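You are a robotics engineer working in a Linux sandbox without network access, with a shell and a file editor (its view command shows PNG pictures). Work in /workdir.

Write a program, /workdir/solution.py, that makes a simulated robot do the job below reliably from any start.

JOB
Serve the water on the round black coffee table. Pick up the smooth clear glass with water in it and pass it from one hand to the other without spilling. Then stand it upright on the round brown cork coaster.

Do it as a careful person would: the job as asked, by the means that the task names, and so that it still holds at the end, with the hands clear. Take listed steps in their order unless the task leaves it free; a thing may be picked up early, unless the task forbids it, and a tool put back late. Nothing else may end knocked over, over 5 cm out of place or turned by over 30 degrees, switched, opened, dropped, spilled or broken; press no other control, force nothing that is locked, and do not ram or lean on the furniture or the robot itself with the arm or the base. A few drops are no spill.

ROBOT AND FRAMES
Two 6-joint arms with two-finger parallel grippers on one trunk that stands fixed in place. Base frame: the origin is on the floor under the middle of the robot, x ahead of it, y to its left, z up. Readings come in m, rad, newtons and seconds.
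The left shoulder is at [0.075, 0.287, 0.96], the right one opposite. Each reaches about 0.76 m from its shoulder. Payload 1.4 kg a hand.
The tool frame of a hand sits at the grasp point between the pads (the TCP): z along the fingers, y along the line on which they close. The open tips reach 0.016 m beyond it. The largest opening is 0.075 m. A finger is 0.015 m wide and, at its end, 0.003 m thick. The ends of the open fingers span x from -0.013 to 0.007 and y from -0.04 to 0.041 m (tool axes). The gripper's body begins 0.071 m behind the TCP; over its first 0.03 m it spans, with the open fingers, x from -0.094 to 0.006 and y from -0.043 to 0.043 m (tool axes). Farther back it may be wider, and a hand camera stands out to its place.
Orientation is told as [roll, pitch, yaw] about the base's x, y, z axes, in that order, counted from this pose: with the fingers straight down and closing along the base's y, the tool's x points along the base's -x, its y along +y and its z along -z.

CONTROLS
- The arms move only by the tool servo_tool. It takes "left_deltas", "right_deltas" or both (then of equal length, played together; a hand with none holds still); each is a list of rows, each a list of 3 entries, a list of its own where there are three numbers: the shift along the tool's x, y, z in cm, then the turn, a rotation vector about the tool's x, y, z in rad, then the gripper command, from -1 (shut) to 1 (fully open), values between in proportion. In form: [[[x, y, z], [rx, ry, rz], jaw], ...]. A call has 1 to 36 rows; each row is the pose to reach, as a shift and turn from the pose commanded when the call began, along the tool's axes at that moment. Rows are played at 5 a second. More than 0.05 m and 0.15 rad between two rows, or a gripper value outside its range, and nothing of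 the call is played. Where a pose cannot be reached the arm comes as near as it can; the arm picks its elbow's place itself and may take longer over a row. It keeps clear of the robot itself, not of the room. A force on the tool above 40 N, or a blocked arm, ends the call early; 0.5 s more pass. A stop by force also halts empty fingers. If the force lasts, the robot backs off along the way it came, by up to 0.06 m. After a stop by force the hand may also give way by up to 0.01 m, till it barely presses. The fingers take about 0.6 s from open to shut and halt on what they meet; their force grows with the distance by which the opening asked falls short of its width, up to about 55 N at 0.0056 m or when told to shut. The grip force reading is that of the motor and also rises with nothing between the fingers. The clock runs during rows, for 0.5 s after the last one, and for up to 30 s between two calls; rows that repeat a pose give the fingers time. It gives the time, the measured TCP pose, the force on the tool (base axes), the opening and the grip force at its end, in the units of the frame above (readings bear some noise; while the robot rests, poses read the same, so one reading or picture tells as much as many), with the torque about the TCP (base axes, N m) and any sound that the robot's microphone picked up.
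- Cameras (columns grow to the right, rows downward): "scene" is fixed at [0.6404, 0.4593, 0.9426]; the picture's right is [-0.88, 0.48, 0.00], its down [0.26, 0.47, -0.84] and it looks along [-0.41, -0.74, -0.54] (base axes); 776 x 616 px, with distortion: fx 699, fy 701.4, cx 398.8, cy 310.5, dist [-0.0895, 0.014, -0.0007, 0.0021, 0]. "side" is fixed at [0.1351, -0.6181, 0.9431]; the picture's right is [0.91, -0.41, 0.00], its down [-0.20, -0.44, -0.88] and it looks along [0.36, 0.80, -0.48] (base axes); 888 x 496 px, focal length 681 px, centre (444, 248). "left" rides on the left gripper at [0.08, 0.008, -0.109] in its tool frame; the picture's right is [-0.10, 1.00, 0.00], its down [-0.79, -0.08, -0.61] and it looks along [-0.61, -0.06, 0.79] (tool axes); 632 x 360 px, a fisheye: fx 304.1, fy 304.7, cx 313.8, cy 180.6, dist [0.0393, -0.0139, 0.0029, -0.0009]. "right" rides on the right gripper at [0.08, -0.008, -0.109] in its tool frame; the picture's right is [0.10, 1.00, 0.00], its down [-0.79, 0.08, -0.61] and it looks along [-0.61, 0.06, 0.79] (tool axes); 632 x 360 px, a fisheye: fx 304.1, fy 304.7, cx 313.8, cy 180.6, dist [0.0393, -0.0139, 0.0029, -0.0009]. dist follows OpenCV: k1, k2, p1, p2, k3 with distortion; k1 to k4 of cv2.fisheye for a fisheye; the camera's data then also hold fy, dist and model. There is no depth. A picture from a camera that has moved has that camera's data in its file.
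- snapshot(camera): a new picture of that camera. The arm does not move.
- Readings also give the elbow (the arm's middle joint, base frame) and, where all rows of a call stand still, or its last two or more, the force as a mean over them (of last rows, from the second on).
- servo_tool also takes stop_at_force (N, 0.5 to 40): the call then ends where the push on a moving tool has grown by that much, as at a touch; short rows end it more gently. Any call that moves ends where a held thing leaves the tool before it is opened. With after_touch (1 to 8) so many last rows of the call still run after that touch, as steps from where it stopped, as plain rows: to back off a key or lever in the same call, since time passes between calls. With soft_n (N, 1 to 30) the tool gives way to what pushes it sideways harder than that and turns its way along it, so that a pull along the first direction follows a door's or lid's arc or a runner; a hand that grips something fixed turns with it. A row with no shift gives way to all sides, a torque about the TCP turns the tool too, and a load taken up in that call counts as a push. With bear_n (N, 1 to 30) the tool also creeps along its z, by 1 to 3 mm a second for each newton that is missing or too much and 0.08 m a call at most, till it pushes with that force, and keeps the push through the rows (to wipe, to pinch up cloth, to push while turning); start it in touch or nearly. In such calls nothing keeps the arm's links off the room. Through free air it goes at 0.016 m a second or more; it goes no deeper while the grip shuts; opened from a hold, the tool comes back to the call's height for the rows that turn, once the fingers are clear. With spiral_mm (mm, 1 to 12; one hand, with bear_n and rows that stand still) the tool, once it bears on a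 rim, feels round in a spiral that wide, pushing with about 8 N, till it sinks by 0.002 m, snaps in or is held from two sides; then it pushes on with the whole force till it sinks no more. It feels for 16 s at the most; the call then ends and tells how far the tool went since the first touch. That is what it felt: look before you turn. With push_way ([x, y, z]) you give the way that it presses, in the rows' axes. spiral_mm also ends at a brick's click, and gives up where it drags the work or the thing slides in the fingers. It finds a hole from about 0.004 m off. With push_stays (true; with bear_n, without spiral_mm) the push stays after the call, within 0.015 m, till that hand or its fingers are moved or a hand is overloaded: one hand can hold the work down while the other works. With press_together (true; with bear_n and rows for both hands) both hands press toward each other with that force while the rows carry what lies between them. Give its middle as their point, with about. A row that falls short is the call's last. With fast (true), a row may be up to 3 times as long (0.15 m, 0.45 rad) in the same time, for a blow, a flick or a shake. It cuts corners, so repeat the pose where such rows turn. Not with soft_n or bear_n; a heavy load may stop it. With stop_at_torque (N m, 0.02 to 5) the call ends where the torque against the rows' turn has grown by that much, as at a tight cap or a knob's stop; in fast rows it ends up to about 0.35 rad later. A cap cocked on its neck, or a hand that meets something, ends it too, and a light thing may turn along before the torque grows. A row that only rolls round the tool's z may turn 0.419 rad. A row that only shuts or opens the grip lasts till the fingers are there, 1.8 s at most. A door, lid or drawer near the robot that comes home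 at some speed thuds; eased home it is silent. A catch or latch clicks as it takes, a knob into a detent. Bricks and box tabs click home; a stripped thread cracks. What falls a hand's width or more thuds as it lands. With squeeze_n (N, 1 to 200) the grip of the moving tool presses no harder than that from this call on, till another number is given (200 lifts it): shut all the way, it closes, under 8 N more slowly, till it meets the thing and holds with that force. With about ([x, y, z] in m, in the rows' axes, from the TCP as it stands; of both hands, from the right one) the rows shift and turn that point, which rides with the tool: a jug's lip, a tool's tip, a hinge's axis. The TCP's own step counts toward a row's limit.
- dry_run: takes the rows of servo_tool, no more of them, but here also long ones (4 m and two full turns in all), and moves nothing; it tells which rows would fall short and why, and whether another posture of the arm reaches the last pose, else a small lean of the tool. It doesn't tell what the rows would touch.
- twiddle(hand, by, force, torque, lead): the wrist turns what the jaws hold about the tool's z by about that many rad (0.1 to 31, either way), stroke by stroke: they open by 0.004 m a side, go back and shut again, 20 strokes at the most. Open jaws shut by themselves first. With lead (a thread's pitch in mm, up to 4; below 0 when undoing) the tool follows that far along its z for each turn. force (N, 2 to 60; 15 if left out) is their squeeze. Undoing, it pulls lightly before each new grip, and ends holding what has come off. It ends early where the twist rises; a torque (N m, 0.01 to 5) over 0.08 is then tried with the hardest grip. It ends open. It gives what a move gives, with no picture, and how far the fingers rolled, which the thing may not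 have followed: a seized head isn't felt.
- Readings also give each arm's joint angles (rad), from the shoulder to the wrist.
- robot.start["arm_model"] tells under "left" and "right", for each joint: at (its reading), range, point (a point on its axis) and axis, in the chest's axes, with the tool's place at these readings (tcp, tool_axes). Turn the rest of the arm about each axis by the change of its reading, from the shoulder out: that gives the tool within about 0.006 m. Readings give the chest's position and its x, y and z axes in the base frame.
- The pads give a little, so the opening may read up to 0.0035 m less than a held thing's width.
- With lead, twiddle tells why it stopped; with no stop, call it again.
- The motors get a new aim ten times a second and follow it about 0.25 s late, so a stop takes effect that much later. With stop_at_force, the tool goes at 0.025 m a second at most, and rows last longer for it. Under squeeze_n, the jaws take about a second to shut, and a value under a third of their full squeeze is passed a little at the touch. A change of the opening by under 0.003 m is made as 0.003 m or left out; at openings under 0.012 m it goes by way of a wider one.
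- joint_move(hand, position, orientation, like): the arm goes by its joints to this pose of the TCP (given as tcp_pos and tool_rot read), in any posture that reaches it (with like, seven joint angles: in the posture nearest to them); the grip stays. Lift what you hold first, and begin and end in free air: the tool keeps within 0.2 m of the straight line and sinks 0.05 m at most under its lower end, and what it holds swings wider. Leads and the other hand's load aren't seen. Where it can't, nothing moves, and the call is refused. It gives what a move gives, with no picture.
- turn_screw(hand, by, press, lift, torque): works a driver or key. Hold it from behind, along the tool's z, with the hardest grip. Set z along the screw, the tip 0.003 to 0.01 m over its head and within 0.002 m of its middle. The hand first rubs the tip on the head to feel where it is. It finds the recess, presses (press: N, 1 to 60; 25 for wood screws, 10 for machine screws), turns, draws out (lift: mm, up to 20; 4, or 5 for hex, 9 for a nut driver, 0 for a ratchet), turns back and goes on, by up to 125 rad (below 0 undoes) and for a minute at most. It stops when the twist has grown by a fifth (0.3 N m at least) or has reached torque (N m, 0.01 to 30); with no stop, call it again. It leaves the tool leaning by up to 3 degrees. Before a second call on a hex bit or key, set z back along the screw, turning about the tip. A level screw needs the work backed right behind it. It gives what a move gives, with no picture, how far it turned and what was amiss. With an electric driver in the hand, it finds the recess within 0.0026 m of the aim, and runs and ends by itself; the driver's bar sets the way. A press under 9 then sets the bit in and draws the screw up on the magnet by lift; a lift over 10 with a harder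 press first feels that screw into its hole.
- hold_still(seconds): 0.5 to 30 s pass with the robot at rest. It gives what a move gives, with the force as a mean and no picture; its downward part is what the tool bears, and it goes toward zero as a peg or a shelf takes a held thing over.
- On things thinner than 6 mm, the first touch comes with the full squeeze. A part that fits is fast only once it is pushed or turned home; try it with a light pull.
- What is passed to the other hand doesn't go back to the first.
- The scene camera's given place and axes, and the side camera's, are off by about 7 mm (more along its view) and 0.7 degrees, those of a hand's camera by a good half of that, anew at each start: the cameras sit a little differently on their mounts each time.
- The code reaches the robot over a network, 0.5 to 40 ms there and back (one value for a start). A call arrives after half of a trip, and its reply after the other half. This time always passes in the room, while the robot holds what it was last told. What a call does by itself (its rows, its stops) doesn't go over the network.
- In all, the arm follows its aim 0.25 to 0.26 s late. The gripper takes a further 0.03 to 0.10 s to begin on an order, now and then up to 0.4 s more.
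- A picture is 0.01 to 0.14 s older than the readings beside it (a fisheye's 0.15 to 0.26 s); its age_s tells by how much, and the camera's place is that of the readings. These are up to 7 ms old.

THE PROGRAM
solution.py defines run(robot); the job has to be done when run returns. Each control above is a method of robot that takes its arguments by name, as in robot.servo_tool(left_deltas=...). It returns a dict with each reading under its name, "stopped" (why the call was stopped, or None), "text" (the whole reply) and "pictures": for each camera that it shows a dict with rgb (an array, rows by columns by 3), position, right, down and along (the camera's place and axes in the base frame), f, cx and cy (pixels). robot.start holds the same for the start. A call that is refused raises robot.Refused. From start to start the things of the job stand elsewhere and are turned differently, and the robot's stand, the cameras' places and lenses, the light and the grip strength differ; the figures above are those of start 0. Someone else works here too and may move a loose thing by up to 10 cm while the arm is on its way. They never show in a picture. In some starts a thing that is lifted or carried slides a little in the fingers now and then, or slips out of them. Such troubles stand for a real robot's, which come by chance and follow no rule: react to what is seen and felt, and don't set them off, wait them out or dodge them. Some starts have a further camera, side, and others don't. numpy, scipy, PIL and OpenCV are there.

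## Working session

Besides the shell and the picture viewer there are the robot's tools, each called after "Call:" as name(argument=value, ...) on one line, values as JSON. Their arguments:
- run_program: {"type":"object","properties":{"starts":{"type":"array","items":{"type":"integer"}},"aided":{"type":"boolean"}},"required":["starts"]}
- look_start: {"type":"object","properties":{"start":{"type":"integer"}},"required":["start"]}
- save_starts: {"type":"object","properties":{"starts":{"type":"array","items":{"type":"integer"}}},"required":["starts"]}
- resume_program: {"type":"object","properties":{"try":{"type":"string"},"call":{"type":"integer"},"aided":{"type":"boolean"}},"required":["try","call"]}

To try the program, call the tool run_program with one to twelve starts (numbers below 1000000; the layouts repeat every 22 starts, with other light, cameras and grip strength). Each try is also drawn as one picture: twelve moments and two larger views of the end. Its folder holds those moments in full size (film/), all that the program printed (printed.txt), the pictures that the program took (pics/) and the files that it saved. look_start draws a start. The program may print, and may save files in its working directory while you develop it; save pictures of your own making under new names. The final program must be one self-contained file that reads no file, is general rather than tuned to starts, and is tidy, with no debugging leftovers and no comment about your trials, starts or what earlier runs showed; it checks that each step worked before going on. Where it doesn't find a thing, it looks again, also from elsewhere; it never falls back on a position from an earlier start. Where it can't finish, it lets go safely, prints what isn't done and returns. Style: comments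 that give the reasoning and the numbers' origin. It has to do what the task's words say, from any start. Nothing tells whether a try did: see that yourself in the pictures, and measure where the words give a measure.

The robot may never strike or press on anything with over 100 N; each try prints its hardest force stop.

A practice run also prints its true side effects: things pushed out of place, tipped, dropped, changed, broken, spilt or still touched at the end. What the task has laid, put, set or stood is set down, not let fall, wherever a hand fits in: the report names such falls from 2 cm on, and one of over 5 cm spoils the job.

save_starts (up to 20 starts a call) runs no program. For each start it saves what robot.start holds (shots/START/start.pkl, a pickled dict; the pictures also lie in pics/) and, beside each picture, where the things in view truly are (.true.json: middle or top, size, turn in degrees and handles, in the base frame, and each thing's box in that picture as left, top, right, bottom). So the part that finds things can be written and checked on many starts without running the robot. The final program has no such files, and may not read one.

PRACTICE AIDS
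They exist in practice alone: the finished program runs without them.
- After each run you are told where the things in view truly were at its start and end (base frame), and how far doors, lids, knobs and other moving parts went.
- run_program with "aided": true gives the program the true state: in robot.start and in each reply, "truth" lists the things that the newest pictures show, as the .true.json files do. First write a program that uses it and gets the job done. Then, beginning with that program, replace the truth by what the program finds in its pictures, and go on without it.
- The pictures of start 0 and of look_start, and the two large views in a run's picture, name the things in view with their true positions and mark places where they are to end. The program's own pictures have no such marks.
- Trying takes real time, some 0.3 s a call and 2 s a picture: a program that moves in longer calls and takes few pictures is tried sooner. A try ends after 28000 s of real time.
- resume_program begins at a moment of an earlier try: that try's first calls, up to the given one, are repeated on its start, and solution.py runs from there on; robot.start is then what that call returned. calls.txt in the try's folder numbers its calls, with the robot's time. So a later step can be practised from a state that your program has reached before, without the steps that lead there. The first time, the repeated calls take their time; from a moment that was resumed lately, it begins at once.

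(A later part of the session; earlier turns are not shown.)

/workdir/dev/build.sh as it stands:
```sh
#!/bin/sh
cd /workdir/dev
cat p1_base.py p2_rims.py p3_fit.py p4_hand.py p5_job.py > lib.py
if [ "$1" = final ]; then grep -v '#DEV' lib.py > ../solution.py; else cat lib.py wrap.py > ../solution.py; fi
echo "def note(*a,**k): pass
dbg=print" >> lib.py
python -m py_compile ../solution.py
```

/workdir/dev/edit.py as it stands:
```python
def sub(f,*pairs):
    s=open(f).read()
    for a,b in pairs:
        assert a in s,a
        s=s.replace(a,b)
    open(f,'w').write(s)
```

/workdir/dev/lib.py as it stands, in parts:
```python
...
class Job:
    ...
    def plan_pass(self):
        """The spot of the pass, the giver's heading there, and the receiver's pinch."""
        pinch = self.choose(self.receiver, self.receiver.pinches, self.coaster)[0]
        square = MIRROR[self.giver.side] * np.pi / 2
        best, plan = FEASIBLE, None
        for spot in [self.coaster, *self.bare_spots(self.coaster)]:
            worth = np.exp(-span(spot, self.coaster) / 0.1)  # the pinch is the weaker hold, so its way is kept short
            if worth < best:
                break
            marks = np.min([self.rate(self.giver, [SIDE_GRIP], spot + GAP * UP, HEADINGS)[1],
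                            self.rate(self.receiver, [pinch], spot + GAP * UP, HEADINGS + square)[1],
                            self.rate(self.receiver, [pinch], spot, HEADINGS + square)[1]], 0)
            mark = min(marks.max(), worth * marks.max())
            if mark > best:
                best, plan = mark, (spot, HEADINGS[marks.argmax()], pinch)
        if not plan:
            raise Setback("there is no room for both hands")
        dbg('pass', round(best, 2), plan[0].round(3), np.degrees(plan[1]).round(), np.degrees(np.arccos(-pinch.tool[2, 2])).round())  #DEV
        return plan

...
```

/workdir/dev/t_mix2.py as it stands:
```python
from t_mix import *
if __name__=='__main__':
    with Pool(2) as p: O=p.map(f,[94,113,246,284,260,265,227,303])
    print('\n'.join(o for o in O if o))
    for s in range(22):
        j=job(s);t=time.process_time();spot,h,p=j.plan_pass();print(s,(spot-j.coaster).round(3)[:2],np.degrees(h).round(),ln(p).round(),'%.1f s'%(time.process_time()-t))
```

```bash
cd /workdir/dev; python - <<'E'
from edit import sub
sub('p5_job.py',('self.coaster) / 0.1)  # the pinch','self.coaster) / 0.05)  # the pinch'))
E
./build.sh; grep -v '#DEV' lib.py | awk 'length>120'; python t_mix2.py | cut -c1-120 | tail -22 | tr '\n' ';'
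```

```text
0 [0. 0.] 65.0 25.0 0.3 s;1 [-0.09 -0.  ] 65.0 25.0 0.5 s;2 [0.09  0.045] 70.0 25.0 1.3 s;3 [0. 0.] 70.0 25.0 0.4 s;4 [0. 0.] 75.0 25.0 0.4 s;5 [0.045 0.09 ] 70.0 25.0 1.4 s;6 [0. 0.] 65.0 25.0 0.3 s;7 [0. 0.] 60.0 25.0 0.2 s;8 [0. 0.] 25.0 25.0 0.2 s;9 [0. 0.] 60.0 25.0 0.2 s;10 [0. 0.] 60.0 25.0 0.2 s;11 [0. 0.] 70.0 25.0 0.2 s;12 [0. 0.] 65.0 25.0 0.2 s;13 [ 0.045 -0.09 ] 70.0 25.0 1.0 s;14 [0. 0.] 75.0 25.0 0.3 s;15 [0. 0.] 75.0 25.0 0.2 s;16 [0. 0.] 55.0 25.0 0.2 s;17 [0. 0.] 60.0 25.0 0.2 s;18 [0. 0.] 75.0 25.0 0.2 s;19 [-0.045 -0.09 ] 55.0 25.0 0.7 s;20 [0. 0.] 65.0 25.0 0.2 s;21 [0. 0.] 70.0 25.0 0.2 s;
```

Call:
run_program(starts=[256,257,258,259,260,261,262,263,264,265,266,269], aided=true)

```text
start 256: the program ran to its end; ended at 152 s after 133 calls; force stops 0; side effects: none; picture: runs/022_start256/film.png
truly, at the start (base frame, m): used clear glass middle [0.576, -0.004, 0.484], turned -90.0 degrees; coaster middle [0.42, 0.051, 0.428], turned 48.0 degrees; used amber glass middle [0.639, -0.133, 0.486], turned 45.0 degrees; used paper cup middle [0.596, 0.132, 0.464], turned 10.0 degrees; used paper cup middle [0.727, -0.011, 0.464], turned 165.0 degrees; used smoked glass middle [0.73, 0.091, 0.486], turned 45.0 degrees
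truly, at the end (base frame, m): used clear glass middle [0.424, 0.052, 0.49], turned -37.0 degrees; coaster middle [0.42, 0.051, 0.428], turned 48.0 degrees; used paper cup middle [0.596, 0.132, 0.464], turned 10.0 degrees; used amber glass middle [0.639, -0.133, 0.486], turned 45.0 degrees; used smoked glass middle [0.73, 0.091, 0.486], turned 45.0 degrees; used paper cup middle [0.727, -0.011, 0.464], turned 165.0 degrees
133 Done: the glass was passed from hand to hand and stands on the coaster.
133 cpu 35

start 257: the program ran to its end; ended at 163 s after 139 calls; force stops 0; side effects: none; picture: runs/022_start257/film.png
truly, at the start (base frame, m): used clear glass middle [0.494, -0.226, 0.484], turned 84.0 degrees; coaster middle [0.419, 0.035, 0.428], turned -41.0 degrees; used amber glass middle [0.622, -0.199, 0.486], turned 45.0 degrees; used paper cup middle [0.579, 0.066, 0.464], turned 10.0 degrees; used smoked glass middle [0.713, 0.024, 0.486], turned 45.0 degrees
truly, at the end (base frame, m): used clear glass middle [0.421, 0.033, 0.49], turned 109.0 degrees; coaster middle [0.42, 0.034, 0.428], turned -40.0 degrees; used paper cup middle [0.579, 0.066, 0.464], turned 10.0 degrees; used amber glass middle [0.622, -0.199, 0.486], turned 45.0 degrees; used smoked glass middle [0.713, 0.024, 0.486], turned 45.0 degrees; used paper cup middle [0.71, -0.077, 0.464], turned 165.0 degrees; round coffee table middle [0.578, -0.069, 0.212], turned 45.0 degrees
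139 Done: the glass was passed from hand to hand and stands on the coaster.
139 cpu 38

start 258: the program ran to its end; ended at 235 s after 200 calls; force stops 0; side effects: none; picture: runs/022_start258/film.png
truly, at the start (base frame, m): used clear glass middle [0.615, -0.091, 0.484], turned 130.0 degrees; coaster middle [0.503, 0.069, 0.428], turned -142.0 degrees; used paper cup middle [0.684, 0.15, 0.464], turned 10.0 degrees; used amber glass middle [0.728, -0.115, 0.486], turned 45.0 degrees
truly, at the end (base frame, m): used clear glass middle [0.505, 0.07, 0.49], turned 137.0 degrees; coaster middle [0.504, 0.069, 0.428], turned -142.0 degrees; used paper cup middle [0.684, 0.15, 0.464], turned 10.0 degrees; used amber glass middle [0.728, -0.115, 0.486], turned 45.0 degrees
52 Setback: the glass has slid in the right hand.
56 Setback: the right arm did not get where it was sent.
61 Setback: the right arm did not get where it was sent.
200 Done: the glass was passed from hand to hand and stands on the coaster.
200 cpu 48

start 259: the program ran to its end; ended at 150 s after 133 calls; force stops 0; side effects: none; picture: runs/022_start259/film.png
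truly, at the start (base frame, m): used clear glass middle [0.375, -0.036, 0.484], turned -155.0 degrees; coaster middle [0.503, 0.034, 0.428], turned -38.0 degrees; used paper cup middle [0.551, 0.164, 0.464], turned 10.0 degrees; used amber glass middle [0.595, -0.101, 0.486], turned 45.0 degrees; used smoked glass middle [0.686, 0.123, 0.486], turned 45.0 degrees; used paper cup middle [0.683, 0.021, 0.464], turned 165.0 degrees
truly, at the end (base frame, m): used clear glass middle [0.505, 0.034, 0.49], turned 178.0 degrees; coaster middle [0.504, 0.034, 0.428], turned -38.0 degrees; used paper cup middle [0.551, 0.164, 0.464], turned 10.0 degrees; used amber glass middle [0.595, -0.101, 0.486], turned 45.0 degrees; used smoked glass middle [0.686, 0.123, 0.486], turned 45.0 degrees; used paper cup middle [0.683, 0.021, 0.464], turned 165.0 degrees; round coffee table middle [0.55, 0.03, 0.212], turned 45.0 degrees
133 Done: the glass was passed from hand to hand and stands on the coaster.
133 cpu 35

start 260: the program ran to its end; ended at 172 s after 145 calls; force stops 0; side effects: none; picture: runs/022_start260/film.png
truly, at the start (base frame, m): used clear glass middle [0.296, -0.094, 0.484], turned -57.0 degrees; coaster middle [0.392, -0.023, 0.428], turned -134.0 degrees; used paper cup middle [0.499, 0.036, 0.464], turned 10.0 degrees; used amber glass middle [0.543, -0.229, 0.486], turned 45.0 degrees; used smoked glass middle [0.634, -0.005, 0.486], turned 45.0 degrees; used paper cup middle [0.631, -0.107, 0.464], turned 165.0 degrees
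truly, at the end (base frame, m): used clear glass middle [0.39, -0.024, 0.49], turned -152.0 degrees; coaster middle [0.392, -0.023, 0.428], turned -134.0 degrees; used amber glass middle [0.543, -0.229, 0.486], turned 45.0 degrees; used paper cup middle [0.499, 0.036, 0.464], turned 10.0 degrees; used smoked glass middle [0.634, -0.005, 0.486], turned 45.0 degrees; used paper cup middle [0.631, -0.107, 0.464], turned 165.0 degrees; round coffee table middle [0.499, -0.098, 0.212], turned 45.0 degrees
145 Done: the glass was passed from hand to hand and stands on the coaster.
145 cpu 45

start 261: the program ran to its end; ended at 157 s after 133 calls; force stops 0; side effects: none; picture: runs/022_start261/film.png
truly, at the start (base frame, m): used clear glass middle [0.544, -0.028, 0.484], turned -14.0 degrees; coaster middle [0.568, 0.139, 0.428], turned 125.0 degrees; used paper cup middle [0.718, 0.184, 0.464], turned 10.0 degrees
truly, at the end (base frame, m): used clear glass middle [0.57, 0.139, 0.49], turned 15.0 degrees; coaster middle [0.568, 0.139, 0.428], turned 125.0 degrees; used paper cup middle [0.718, 0.184, 0.464], turned 10.0 degrees; used amber glass middle [0.762, -0.081, 0.486], turned 45.0 degrees
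133 Done: the glass was passed from hand to hand and stands on the coaster.
133 cpu 37

start 262: the program ran to its end; ended at 154 s after 133 calls; force stops 0; side effects: none; picture: runs/022_start262/film.png
truly, at the start (base frame, m): used clear glass middle [0.517, -0.059, 0.484], turned -37.0 degrees; coaster middle [0.553, 0.078, 0.428], turned -74.0 degrees; used amber glass middle [0.549, -0.228, 0.486], turned 0.0 degrees; used paper cup middle [0.697, -0.204, 0.464], turned 120.0 degrees; used paper cup middle [0.706, -0.01, 0.464], turned -35.0 degrees; round coffee table middle [0.61, -0.104, 0.212], turned 0.0 degrees; used smoked glass middle [0.771, -0.134, 0.486], turned 0.0 degrees
truly, at the end (base frame, m): used clear glass middle [0.555, 0.075, 0.49], turned -32.0 degrees; coaster middle [0.553, 0.078, 0.428], turned -74.0 degrees; used amber glass middle [0.549, -0.228, 0.486], turned 0.0 degrees; used paper cup middle [0.697, -0.204, 0.464], turned 120.0 degrees; used paper cup middle [0.706, -0.01, 0.464], turned -35.0 degrees; used smoked glass middle [0.771, -0.134, 0.486], turned 0.0 degrees; round coffee table middle [0.61, -0.104, 0.212], turned 0.0 degrees
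133 Done: the glass was passed from hand to hand and stands on the coaster.
133 cpu 35

start 263: the program ran to its end; ended at 156 s after 139 calls; force stops 0; side effects: none; picture: runs/022_start263/film.png
truly, at the start (base frame, m): used clear glass middle [0.494, -0.167, 0.484], turned -47.0 degrees; coaster middle [0.449, 0.036, 0.428], turned -4.0 degrees; used paper cup middle [0.608, 0.074, 0.464], turned 10.0 degrees; used amber glass middle [0.651, -0.192, 0.486], turned 45.0 degrees; used smoked glass middle [0.742, 0.032, 0.486], turned 45.0 degrees
truly, at the end (base frame, m): used clear glass middle [0.451, 0.031, 0.49], turned -37.0 degrees; coaster middle [0.449, 0.036, 0.428], turned -4.0 degrees; used paper cup middle [0.608, 0.074, 0.464], turned 10.0 degrees; used amber glass middle [0.651, -0.192, 0.486], turned 45.0 degrees; used smoked glass middle [0.742, 0.032, 0.486], turned 45.0 degrees; used paper cup middle [0.739, -0.07, 0.464], turned 165.0 degrees; round coffee table middle [0.607, -0.061, 0.212], turned 45.0 degrees
139 Done: the glass was passed from hand to hand and stands on the coaster.
139 cpu 36

start 264: the program ran to its end; ended at 156 s after 139 calls; force stops 0; side effects: none; picture: runs/022_start264/film.png
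truly, at the start (base frame, m): used clear glass middle [0.474, -0.224, 0.484], turned -46.0 degrees; coaster middle [0.468, -0.021, 0.428], turned 9.0 degrees; used amber glass middle [0.591, -0.182, 0.486], turned 45.0 degrees; used paper cup middle [0.547, 0.083, 0.464], turned 10.0 degrees; used smoked glass middle [0.681, 0.042, 0.486], turned 45.0 degrees; used paper cup middle [0.678, -0.06, 0.464], turned 165.0 degrees
truly, at the end (base frame, m): used clear glass middle [0.468, -0.023, 0.49], turned -41.0 degrees; coaster middle [0.468, -0.022, 0.428], turned 9.0 degrees; used paper cup middle [0.547, 0.083, 0.464], turned 10.0 degrees; used amber glass middle [0.591, -0.182, 0.486], turned 45.0 degrees; used smoked glass middle [0.681, 0.042, 0.486], turned 45.0 degrees; used paper cup middle [0.678, -0.06, 0.464], turned 165.0 degrees; round coffee table middle [0.546, -0.051, 0.212], turned 45.0 degrees
139 Done: the glass was passed from hand to hand and stands on the coaster.
139 cpu 38

start 265: the program ran to its end; ended at 150 s after 133 calls; force stops 0; side effects: none; picture: runs/022_start265/film.png
truly, at the start (base frame, m): used clear glass middle [0.46, -0.015, 0.484], turned 137.0 degrees; coaster middle [0.561, 0.058, 0.428], turned -32.0 degrees; used amber glass middle [0.669, -0.103, 0.486], turned 45.0 degrees; used paper cup middle [0.625, 0.162, 0.464], turned 10.0 degrees
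truly, at the end (base frame, m): used clear glass middle [0.564, 0.058, 0.49], turned 132.0 degrees; coaster middle [0.562, 0.058, 0.428], turned -32.0 degrees; used paper cup middle [0.625, 0.162, 0.464], turned 10.0 degrees; used amber glass middle [0.669, -0.103, 0.486], turned 45.0 degrees; used smoked glass middle [0.76, 0.121, 0.486], turned 45.0 degrees; used paper cup middle [0.757, 0.019, 0.464], turned 165.0 degrees
133 Done: the glass was passed from hand to hand and stands on the coaster.
133 cpu 35

start 266: the program ran to its end; ended at 153 s after 133 calls; force stops 0; side effects: none; picture: runs/022_start266/film.png
truly, at the start (base frame, m): used clear glass middle [0.392, -0.107, 0.484], turned 39.0 degrees; coaster middle [0.374, 0.027, 0.428], turned 39.0 degrees; used paper cup middle [0.551, 0.088, 0.464], turned 10.0 degrees; used amber glass middle [0.595, -0.177, 0.486], turned 45.0 degrees; used smoked glass middle [0.686, 0.046, 0.486], turned 45.0 degrees; used paper cup middle [0.683, -0.056, 0.464], turned 165.0 degrees
truly, at the end (base frame, m): used clear glass middle [0.374, 0.027, 0.49], turned 56.0 degrees; coaster middle [0.374, 0.027, 0.428], turned 39.0 degrees; used paper cup middle [0.551, 0.088, 0.464], turned 10.0 degrees; used amber glass middle [0.595, -0.177, 0.486], turned 45.0 degrees; used smoked glass middle [0.686, 0.046, 0.486], turned 45.0 degrees; used paper cup middle [0.683, -0.056, 0.464], turned 165.0 degrees; round coffee table middle [0.55, -0.047, 0.212], turned 45.0 degrees
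133 Done: the glass was passed from hand to hand and stands on the coaster.
133 cpu 36

start 269: the program ran to its end; ended at 290 s after 232 calls; force stops 0; side effects: none; picture: runs/022_start269/film.png
truly, at the start (base frame, m): used clear glass middle [0.527, -0.155, 0.484], turned -103.0 degrees; coaster middle [0.395, -0.073, 0.428], turned 76.0 degrees; used amber glass middle [0.616, -0.227, 0.486], turned 45.0 degrees; used paper cup middle [0.572, 0.038, 0.464], turned 10.0 degrees; used paper cup middle [0.704, -0.105, 0.464], turned 165.0 degrees; round coffee table middle [0.571, -0.096, 0.212], turned 45.0 degrees; used smoked glass middle [0.707, -0.003, 0.486], turned 45.0 degrees
truly, at the end (base frame, m): used clear glass middle [0.394, -0.08, 0.49], turned -141.0 degrees; coaster middle [0.396, -0.073, 0.428], turned 76.0 degrees; used paper cup middle [0.572, 0.038, 0.464], turned 10.0 degrees; used amber glass middle [0.616, -0.227, 0.486], turned 45.0 degrees; used smoked glass middle [0.707, -0.003, 0.486], turned 45.0 degrees; used paper cup middle [0.704, -0.105, 0.464], turned 165.0 degrees; round coffee table middle [0.571, -0.096, 0.212], turned 45.0 degrees
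92 Setback: the right arm did not get where it was sent.
232 Done: the glass was passed from hand to hand and stands on the coaster.
232 cpu 63
```

```bash
cd /workdir; ls; ls dev; wc -l dev/p*.py
```

```text
__pycache__
dev
pics
runs
shots
solution.py
start0
an1.py
an2.py
an3.py
an4.py
an5.py
an6.py
an7.py
an8.py
build.sh
common.py
e1.py
e10.py
e2.py
e3.py
e4.py
e5.py
e6.py
e7.py
e8.py
e9.py
edit.py
ehead.py
explib.py
fit_err.py
fit_finger.py
kin.py
lib.py
lib_old.py
looks.py
mkinj.py
p1_base.py
p2_rims.py
p3_fit.py
p4_hand.py
p5_job.py
pr.py
sfm.py
sheet.py
shows.py
shows2.py
shows3.py
t_both.py
t_cal.py
t_cal2.py
t_cal3.py
t_coast.py
t_cube.py
t_dry.py
t_dry2.py
t_elbow.py
t_fit.py
t_fit2.py
t_fk.py
t_lat.py
t_lat2.py
t_mix.py
t_mix2.py
t_mock.py
t_moved.py
t_obs.py
t_own.py
t_plan.py
t_pm.py
t_rim.py
txt.py
v1
wrap.py
  351 dev/p1_base.py
  111 dev/p2_rims.py
   83 dev/p3_fit.py
  244 dev/p4_hand.py
  382 dev/p5_job.py
    6 dev/pr.py
 1177 total
```

```bash
cd /workdir/dev; cat p4_hand.py
```

```text
# -------------------------------------------------------------------------------------------------------- grips

@dataclass(frozen=True, eq=False)
class Stance:
    """How a hand stands to the upright glass: x along the hand's heading, z up, from the middle of the foot."""
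    offset: np.ndarray   # of the TCP
    tool: np.ndarray     # the tool's axes
    way_out: tuple = ()  # two shifts: just clear of the glass, and higher than all rims
    jaw: float = 1.0     # the gripper's command on the way in and out
    widths: tuple = ()   # between these openings the shut fingers have the glass

    def pose(self, foot, heading, shift=0.0):
        spin = turn(np.multiply.outer(heading, UP))
        return foot + spin @ (self.offset + shift), spin @ self.tool


# Round the glass where its wall is upright, above the centre of its weight. At a lean of 70 degrees the camera
# under the hand clears the table by 2 cm, and the gripper's body leaves the far half of the rim free.
SIDE_GRIP = Stance(np.array([-0.005, 0.0, 0.078]), tool_axes(0.0, np.radians(70)),
                   way_out=((-0.045, 0.0, 0.0), (-0.08, 0.0, 0.12)), widths=(0.062, 0.0745))


def rim_pinch(side, lean):
    """One finger inside the wall and one outside, on the hand's own side of the glass; `lean` is in degrees.

    With the TCP 22 mm under the rim the pads lie wholly on the wall and the tip stays above the water. The small
    shift along x keeps the slanted pads centred on the wall's curve. The jaws come 34 mm open and shut to about 7.
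    """
    offset = np.array([0.0003 * (lean - 32), 0.032 * MIRROR[side], GLASS_HEIGHT - 0.022])
    return Stance(offset, tool_axes(0.0, np.radians(lean)),
                  way_out=((0.0, 0.0, 0.06), (-0.02, 0.0, 0.1)), jaw=-0.1, widths=(0.0012, 0.016))


# From these the free hand's camera has the whole glass in view, with the hand well above every rim.
LOOKOUTS = [Stance(np.array([-distance, 0.0, 0.27]), tool_axes(0.0, np.radians(lean)))
            for distance, lean in ((0.22, 30), (0.16, 20), (0.28, 40))]


# --------------------------------------------------------------------------------------------- moving the arms

# Measured traits of the soft joints, from the shoulder to the wrist: how far (rad) each trails its command through
# friction, and how far it gives under the full glass for each metre of lever.
FRICTION = np.array([2.8, 10.0, 4.0, 3.5, 5.0, 4.5]) / 1000
SAG = np.repeat([0.038, 0.3], 3)
WEIGHT_HEIGHT = 0.042  # the centre of the full glass's weight, over its foot

# Balls that enclose an open hand (x, y, z in the tool's axes and radius, in mm): finger, body, wrist and camera.
HAND_BALLS = np.array([(-3, 40, 8, 12), (-15, 45, -25, 22), (-15, 38, -60, 24), (-70, 38, -60, 24),
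                       (-44, 0, -100, 50), (-44, 0, -170, 55), (40, 0, -122, 12), (86, 8, -117, 18)]) / 1000
HAND_BALLS = np.r_[HAND_BALLS, HAND_BALLS * [1, -1, 1, 1]]
FOREARM_RADIUS = 0.06
BEAM = ([-1.0, -1.0, 0.765], [0.165, 1.0, 0.885])  # the box round the shoulder beam that the robot keeps its arms off


class Setback(Exception):
    """A step did not work out."""


def clearance(centres, radii, obstacles):
    """The least gap between each set of balls and the obstacles."""
    return np.min([np.maximum(span(centres, top) - radius - 0.002, centres[..., 2] - top[2]) - radii
                   for top, radius, _ in obstacles], (0, 2))  # a wall reaches 2 mm beyond the middle of its rim


class Hand:
    """One arm. `joints` is what it reads, `aim` what it should read, and `command` what it is told to that end."""

    def __init__(self, camera, start):
        self.side, self.linkage = camera.name, camera.linkage
        self.shoulder = self.linkage.points[0]
        self.pinches = [rim_pinch(self.side, lean) for lean in (25, 33, 42)]  # the steepest holds best
        self.joints = self.aim = self.command = read_joints(start, self.side)
        self.lead = self.trim = np.zeros(6)  # added to the aim against friction, and against what error remains
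        self.jaw, self.load = 1.0, 0.0       # load: the share of the glass's weight that the hand bears
        self.grip = self.hold = None         # its stance to the glass: as meant, and as last seen
        self.held_back_at = []

    def pose(self):
        return self.linkage.forward(self.joints)[:2]

    def aimed_pose(self):
        return self.linkage.forward(self.aim)[:2]

    def glass(self):
        """Foot and axis of the held glass, and the hand's heading."""
        tcp, tool = self.pose()
        frame = tool @ self.hold.tool.T
        return tcp - frame @ self.hold.offset, frame[:, 2], bearing(frame[:, 0])

    def saw_glass(self, rim, axis):
        """Take in where the held glass is; return how far its rim is from where it was meant to be (stance axes)."""
        tcp, tool = self.pose()
        ahead = unit(np.cross(tool[:, 1], axis))
        frame = np.array([ahead, np.cross(axis, ahead), axis])
        self.hold = replace(self.hold, offset=frame @ (tcp - rim) + GLASS_HEIGHT * UP, tool=frame @ tool)
        return self.grip.tool @ tool.T @ (rim - tcp) + self.grip.offset - GLASS_HEIGHT * UP

    def carrying(self):
        """The stance to the held glass's foot in which the hand keeps the lean it gripped with."""
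        return replace(self.grip, offset=self.grip.tool @ self.hold.tool.T @ self.hold.offset)

    def sag(self):
        """How much more the joints have to be told in order to bear the glass."""
        if not self.hold:
            return 0.0
        _, tool, jacobian = self.linkage.forward(self.aim)
        weight_at = tool @ self.hold.tool.T @ (WEIGHT_HEIGHT * UP - self.hold.offset)
        return SAG * (np.r_[UP, np.cross(weight_at, UP)] @ jacobian)

    def rows(self, path, load):
        """Rows for servo_tool that take the aim along a path of joint readings while the load changes evenly."""
        commands = []
        for joints, share in zip(path, np.linspace(self.load, load, len(path) + 1)[1:]):
            self.lean_into(joints - self.aim)
            self.aim = joints
            commands.append(np.clip(joints + self.lead + self.trim + share * self.sag(), *self.linkage.ends))
        origin, axes = self.linkage.chain(self.command)[:2]
        tcps, tools = self.linkage.chain(np.array(commands))[:2]
        self.command, self.load = commands[-1], load
        return [[shift.tolist(), spin.tolist(), self.jaw]
                for shift, spin in zip(100 * (tcps - origin) @ axes, rotvec(axes.T @ tools))]

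    def lean_into(self, motion):
        """Friction turns round as soon as a joint does; the gain of 10 only softens that jump."""
        self.lead = np.clip(self.lead + 10 * motion, -FRICTION, FRICTION)

    def correct(self):
        """Make up for the joints' miss, unless it is under 1 mm at arm's length; never by enough to press hard."""
        miss = self.aim - self.joints
        miss *= np.abs(miss) > 0.0015
        self.trim = np.clip(self.trim + miss, -0.04, 0.04)
        self.lean_into(miss)

    def start_afresh(self, was_stopped):
        """Go on from where a call broke off. After a stop, the robot has made the measured pose its command."""
        self.aim, self.lead, self.trim = self.joints, np.zeros(6), np.zeros(6)
        self.command = self.joints + (0.0 if was_stopped else self.load * self.sag())

    def ease(self, tcps, tools, obstacles):
        """A mark for each pose: below 0 it cannot be taken, and 1 leaves room to spare.

        That is 0.12 rad to the joints' ends, 3 cm to the obstacles and the shoulder beam, and 0.4 rad to any
        posture in which the arm was held back before.
        """
        joints, room = self.linkage.inverse(tcps, tools, self.linkage.home)
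        elbow, wrist = self.linkage.chain(joints)[3][2:4]
        forearm = np.linspace(elbow, wrist, 5, axis=1)
        centres = np.concatenate([tcps[:, None] + HAND_BALLS[:, :3] @ tools.mT, forearm], 1)
        radii = np.r_[HAND_BALLS[:, 3], [FOREARM_RADIUS] * 5]
        off_beam = (np.linalg.norm(centres - np.clip(centres, *BEAM), axis=-1) - radii).min(1)
        marks = [room / 0.12, clearance(centres, radii, obstacles) / 0.03, off_beam / 0.03]
        marks += [(np.abs(joints - posture).max(1) - 0.1) / 0.3 for posture in self.held_back_at]
        return np.minimum(np.min(marks, 0), 1.0)


class Body:
    """All calls to the robot, in true poses."""

    def __init__(self, robot):
        self.robot, self.reading = robot, robot.start
        self.cameras = {name: Camera(robot.start, name) for name in robot.start["pictures"]}
        self.hands = [Hand(self.cameras[side], robot.start) for side in SIDES]

    def other(self, hand):
        return next(other for other in self.hands if other is not hand)

    def read(self, reading):
        self.reading = reading
        for hand in self.hands:
            hand.joints = read_joints(reading, hand.side)
        note('state', **{h.side: dict(cmd=h.command, aim=h.aim, err=self.cameras[h.side].error.copy(), load=h.load, trim=h.trim, hold=h.hold and (h.hold.offset, h.hold.tool)) for h in self.hands})  #DEV

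    def holds(self, hand):
        low, high = hand.hold.widths
        return low < self.reading[f"{hand.side}_gripper_width"] < high

    def send(self, paths, loads=None):
        """Play each hand's path of joint readings. Return why the robot stopped, and the hands that fell short."""
        rows = {f"{hand.side}_deltas": hand.rows(path, loads[hand] if loads else hand.load)
                for hand, path in paths.items()}
        try:
            self.read(self.robot.servo_tool(**rows))
        except self.robot.Refused:
            stopped, short = None, list(paths)
        else:
            stopped = self.reading["stopped"]
            # Sag and friction together stay under 0.06 rad; twice that means that something held the arm back.
            short = [hand for hand in paths if f"{hand.side} hand out of reach" in self.reading["text"]
                     or np.abs(hand.aim - hand.joints).max() > 0.12]
        if stopped or short:
            for hand in paths:
                hand.start_afresh(stopped)
        return stopped, short

    def play(self, paths, loads=None):
        origins = {hand: hand.aim for hand in paths}
        stopped, short = self.send(paths, loads)
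        if stopped:
            raise Setback(stopped)
        if short:
            for hand in short:
                hand.held_back_at.append(hand.joints)
            # At the limit hardly any move is allowed, but the way back is known to be free.
            self.send({hand: np.linspace(hand.aim, origins[hand], len(paths[hand]))[1:] for hand in paths})
            raise Setback(f"the {short[0].side} arm did not get where it was sent")

    def move(self, goals, speed):
        """Take each hand in a straight line to its (TCP, tool axes), easing in and out so that no water slops."""
        lines = {}
        for hand, (tcp, tool) in goals.items():
            here, here_tool = hand.aimed_pose()
            lines[hand] = here, here_tool, tcp - here, rotvec(tool @ here_tool.T)
        # A turn counts by the way of the wrist, 0.2 m off. There are 5 rows a second, 36 to a call, and the easing
        # curve's top speed is 1.5 times its mean. The last row repeats the goal.
        length = max(max(np.linalg.norm(shift), 0.2 * np.linalg.norm(spin)) for _, _, shift, spin in lines.values())
        count = min(35, 2 + int(1.5 * 5 * length / speed))
        share = np.minimum(1, np.arange(1, count + 2) / count)[:, None]
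        share = share * share * (3 - 2 * share)
        self.play({hand: hand.linkage.inverse(here + share * shift, turn(share * spin) @ tool, hand.aim)[0]
                   for hand, (here, tool, shift, spin) in lines.items()})

    def stay(self, hands, rows, loads=None):
        self.play({hand: [hand.aim] * rows for hand in hands}, loads)

    def settle(self, hand):
        for _ in range(2):
            hand.correct()
            self.stay([hand], 2)

    def set_jaw(self, hand, jaw):
        hand.jaw = jaw
        self.stay([hand], 4)  # the fingers take 0.6 s, and may begin 0.5 s late

    def shift_weight(self, loads):
        """Let the hands take up or give off the glass's weight within a second, so that no arm drops or jumps."""
        self.stay(loads, 5, loads)

    def look(self, names=None):
        self.read(self.robot.hold_still(seconds=0.5))  # a picture is up to 0.26 s older than the readings
        note('look', errs={c: self.cameras[c].error.copy() for c in self.cameras})  #DEV
        return [View(self.cameras[name], self.robot.snapshot(camera=name)["pictures"][name], self.reading)
                for name in names or self.cameras]
```

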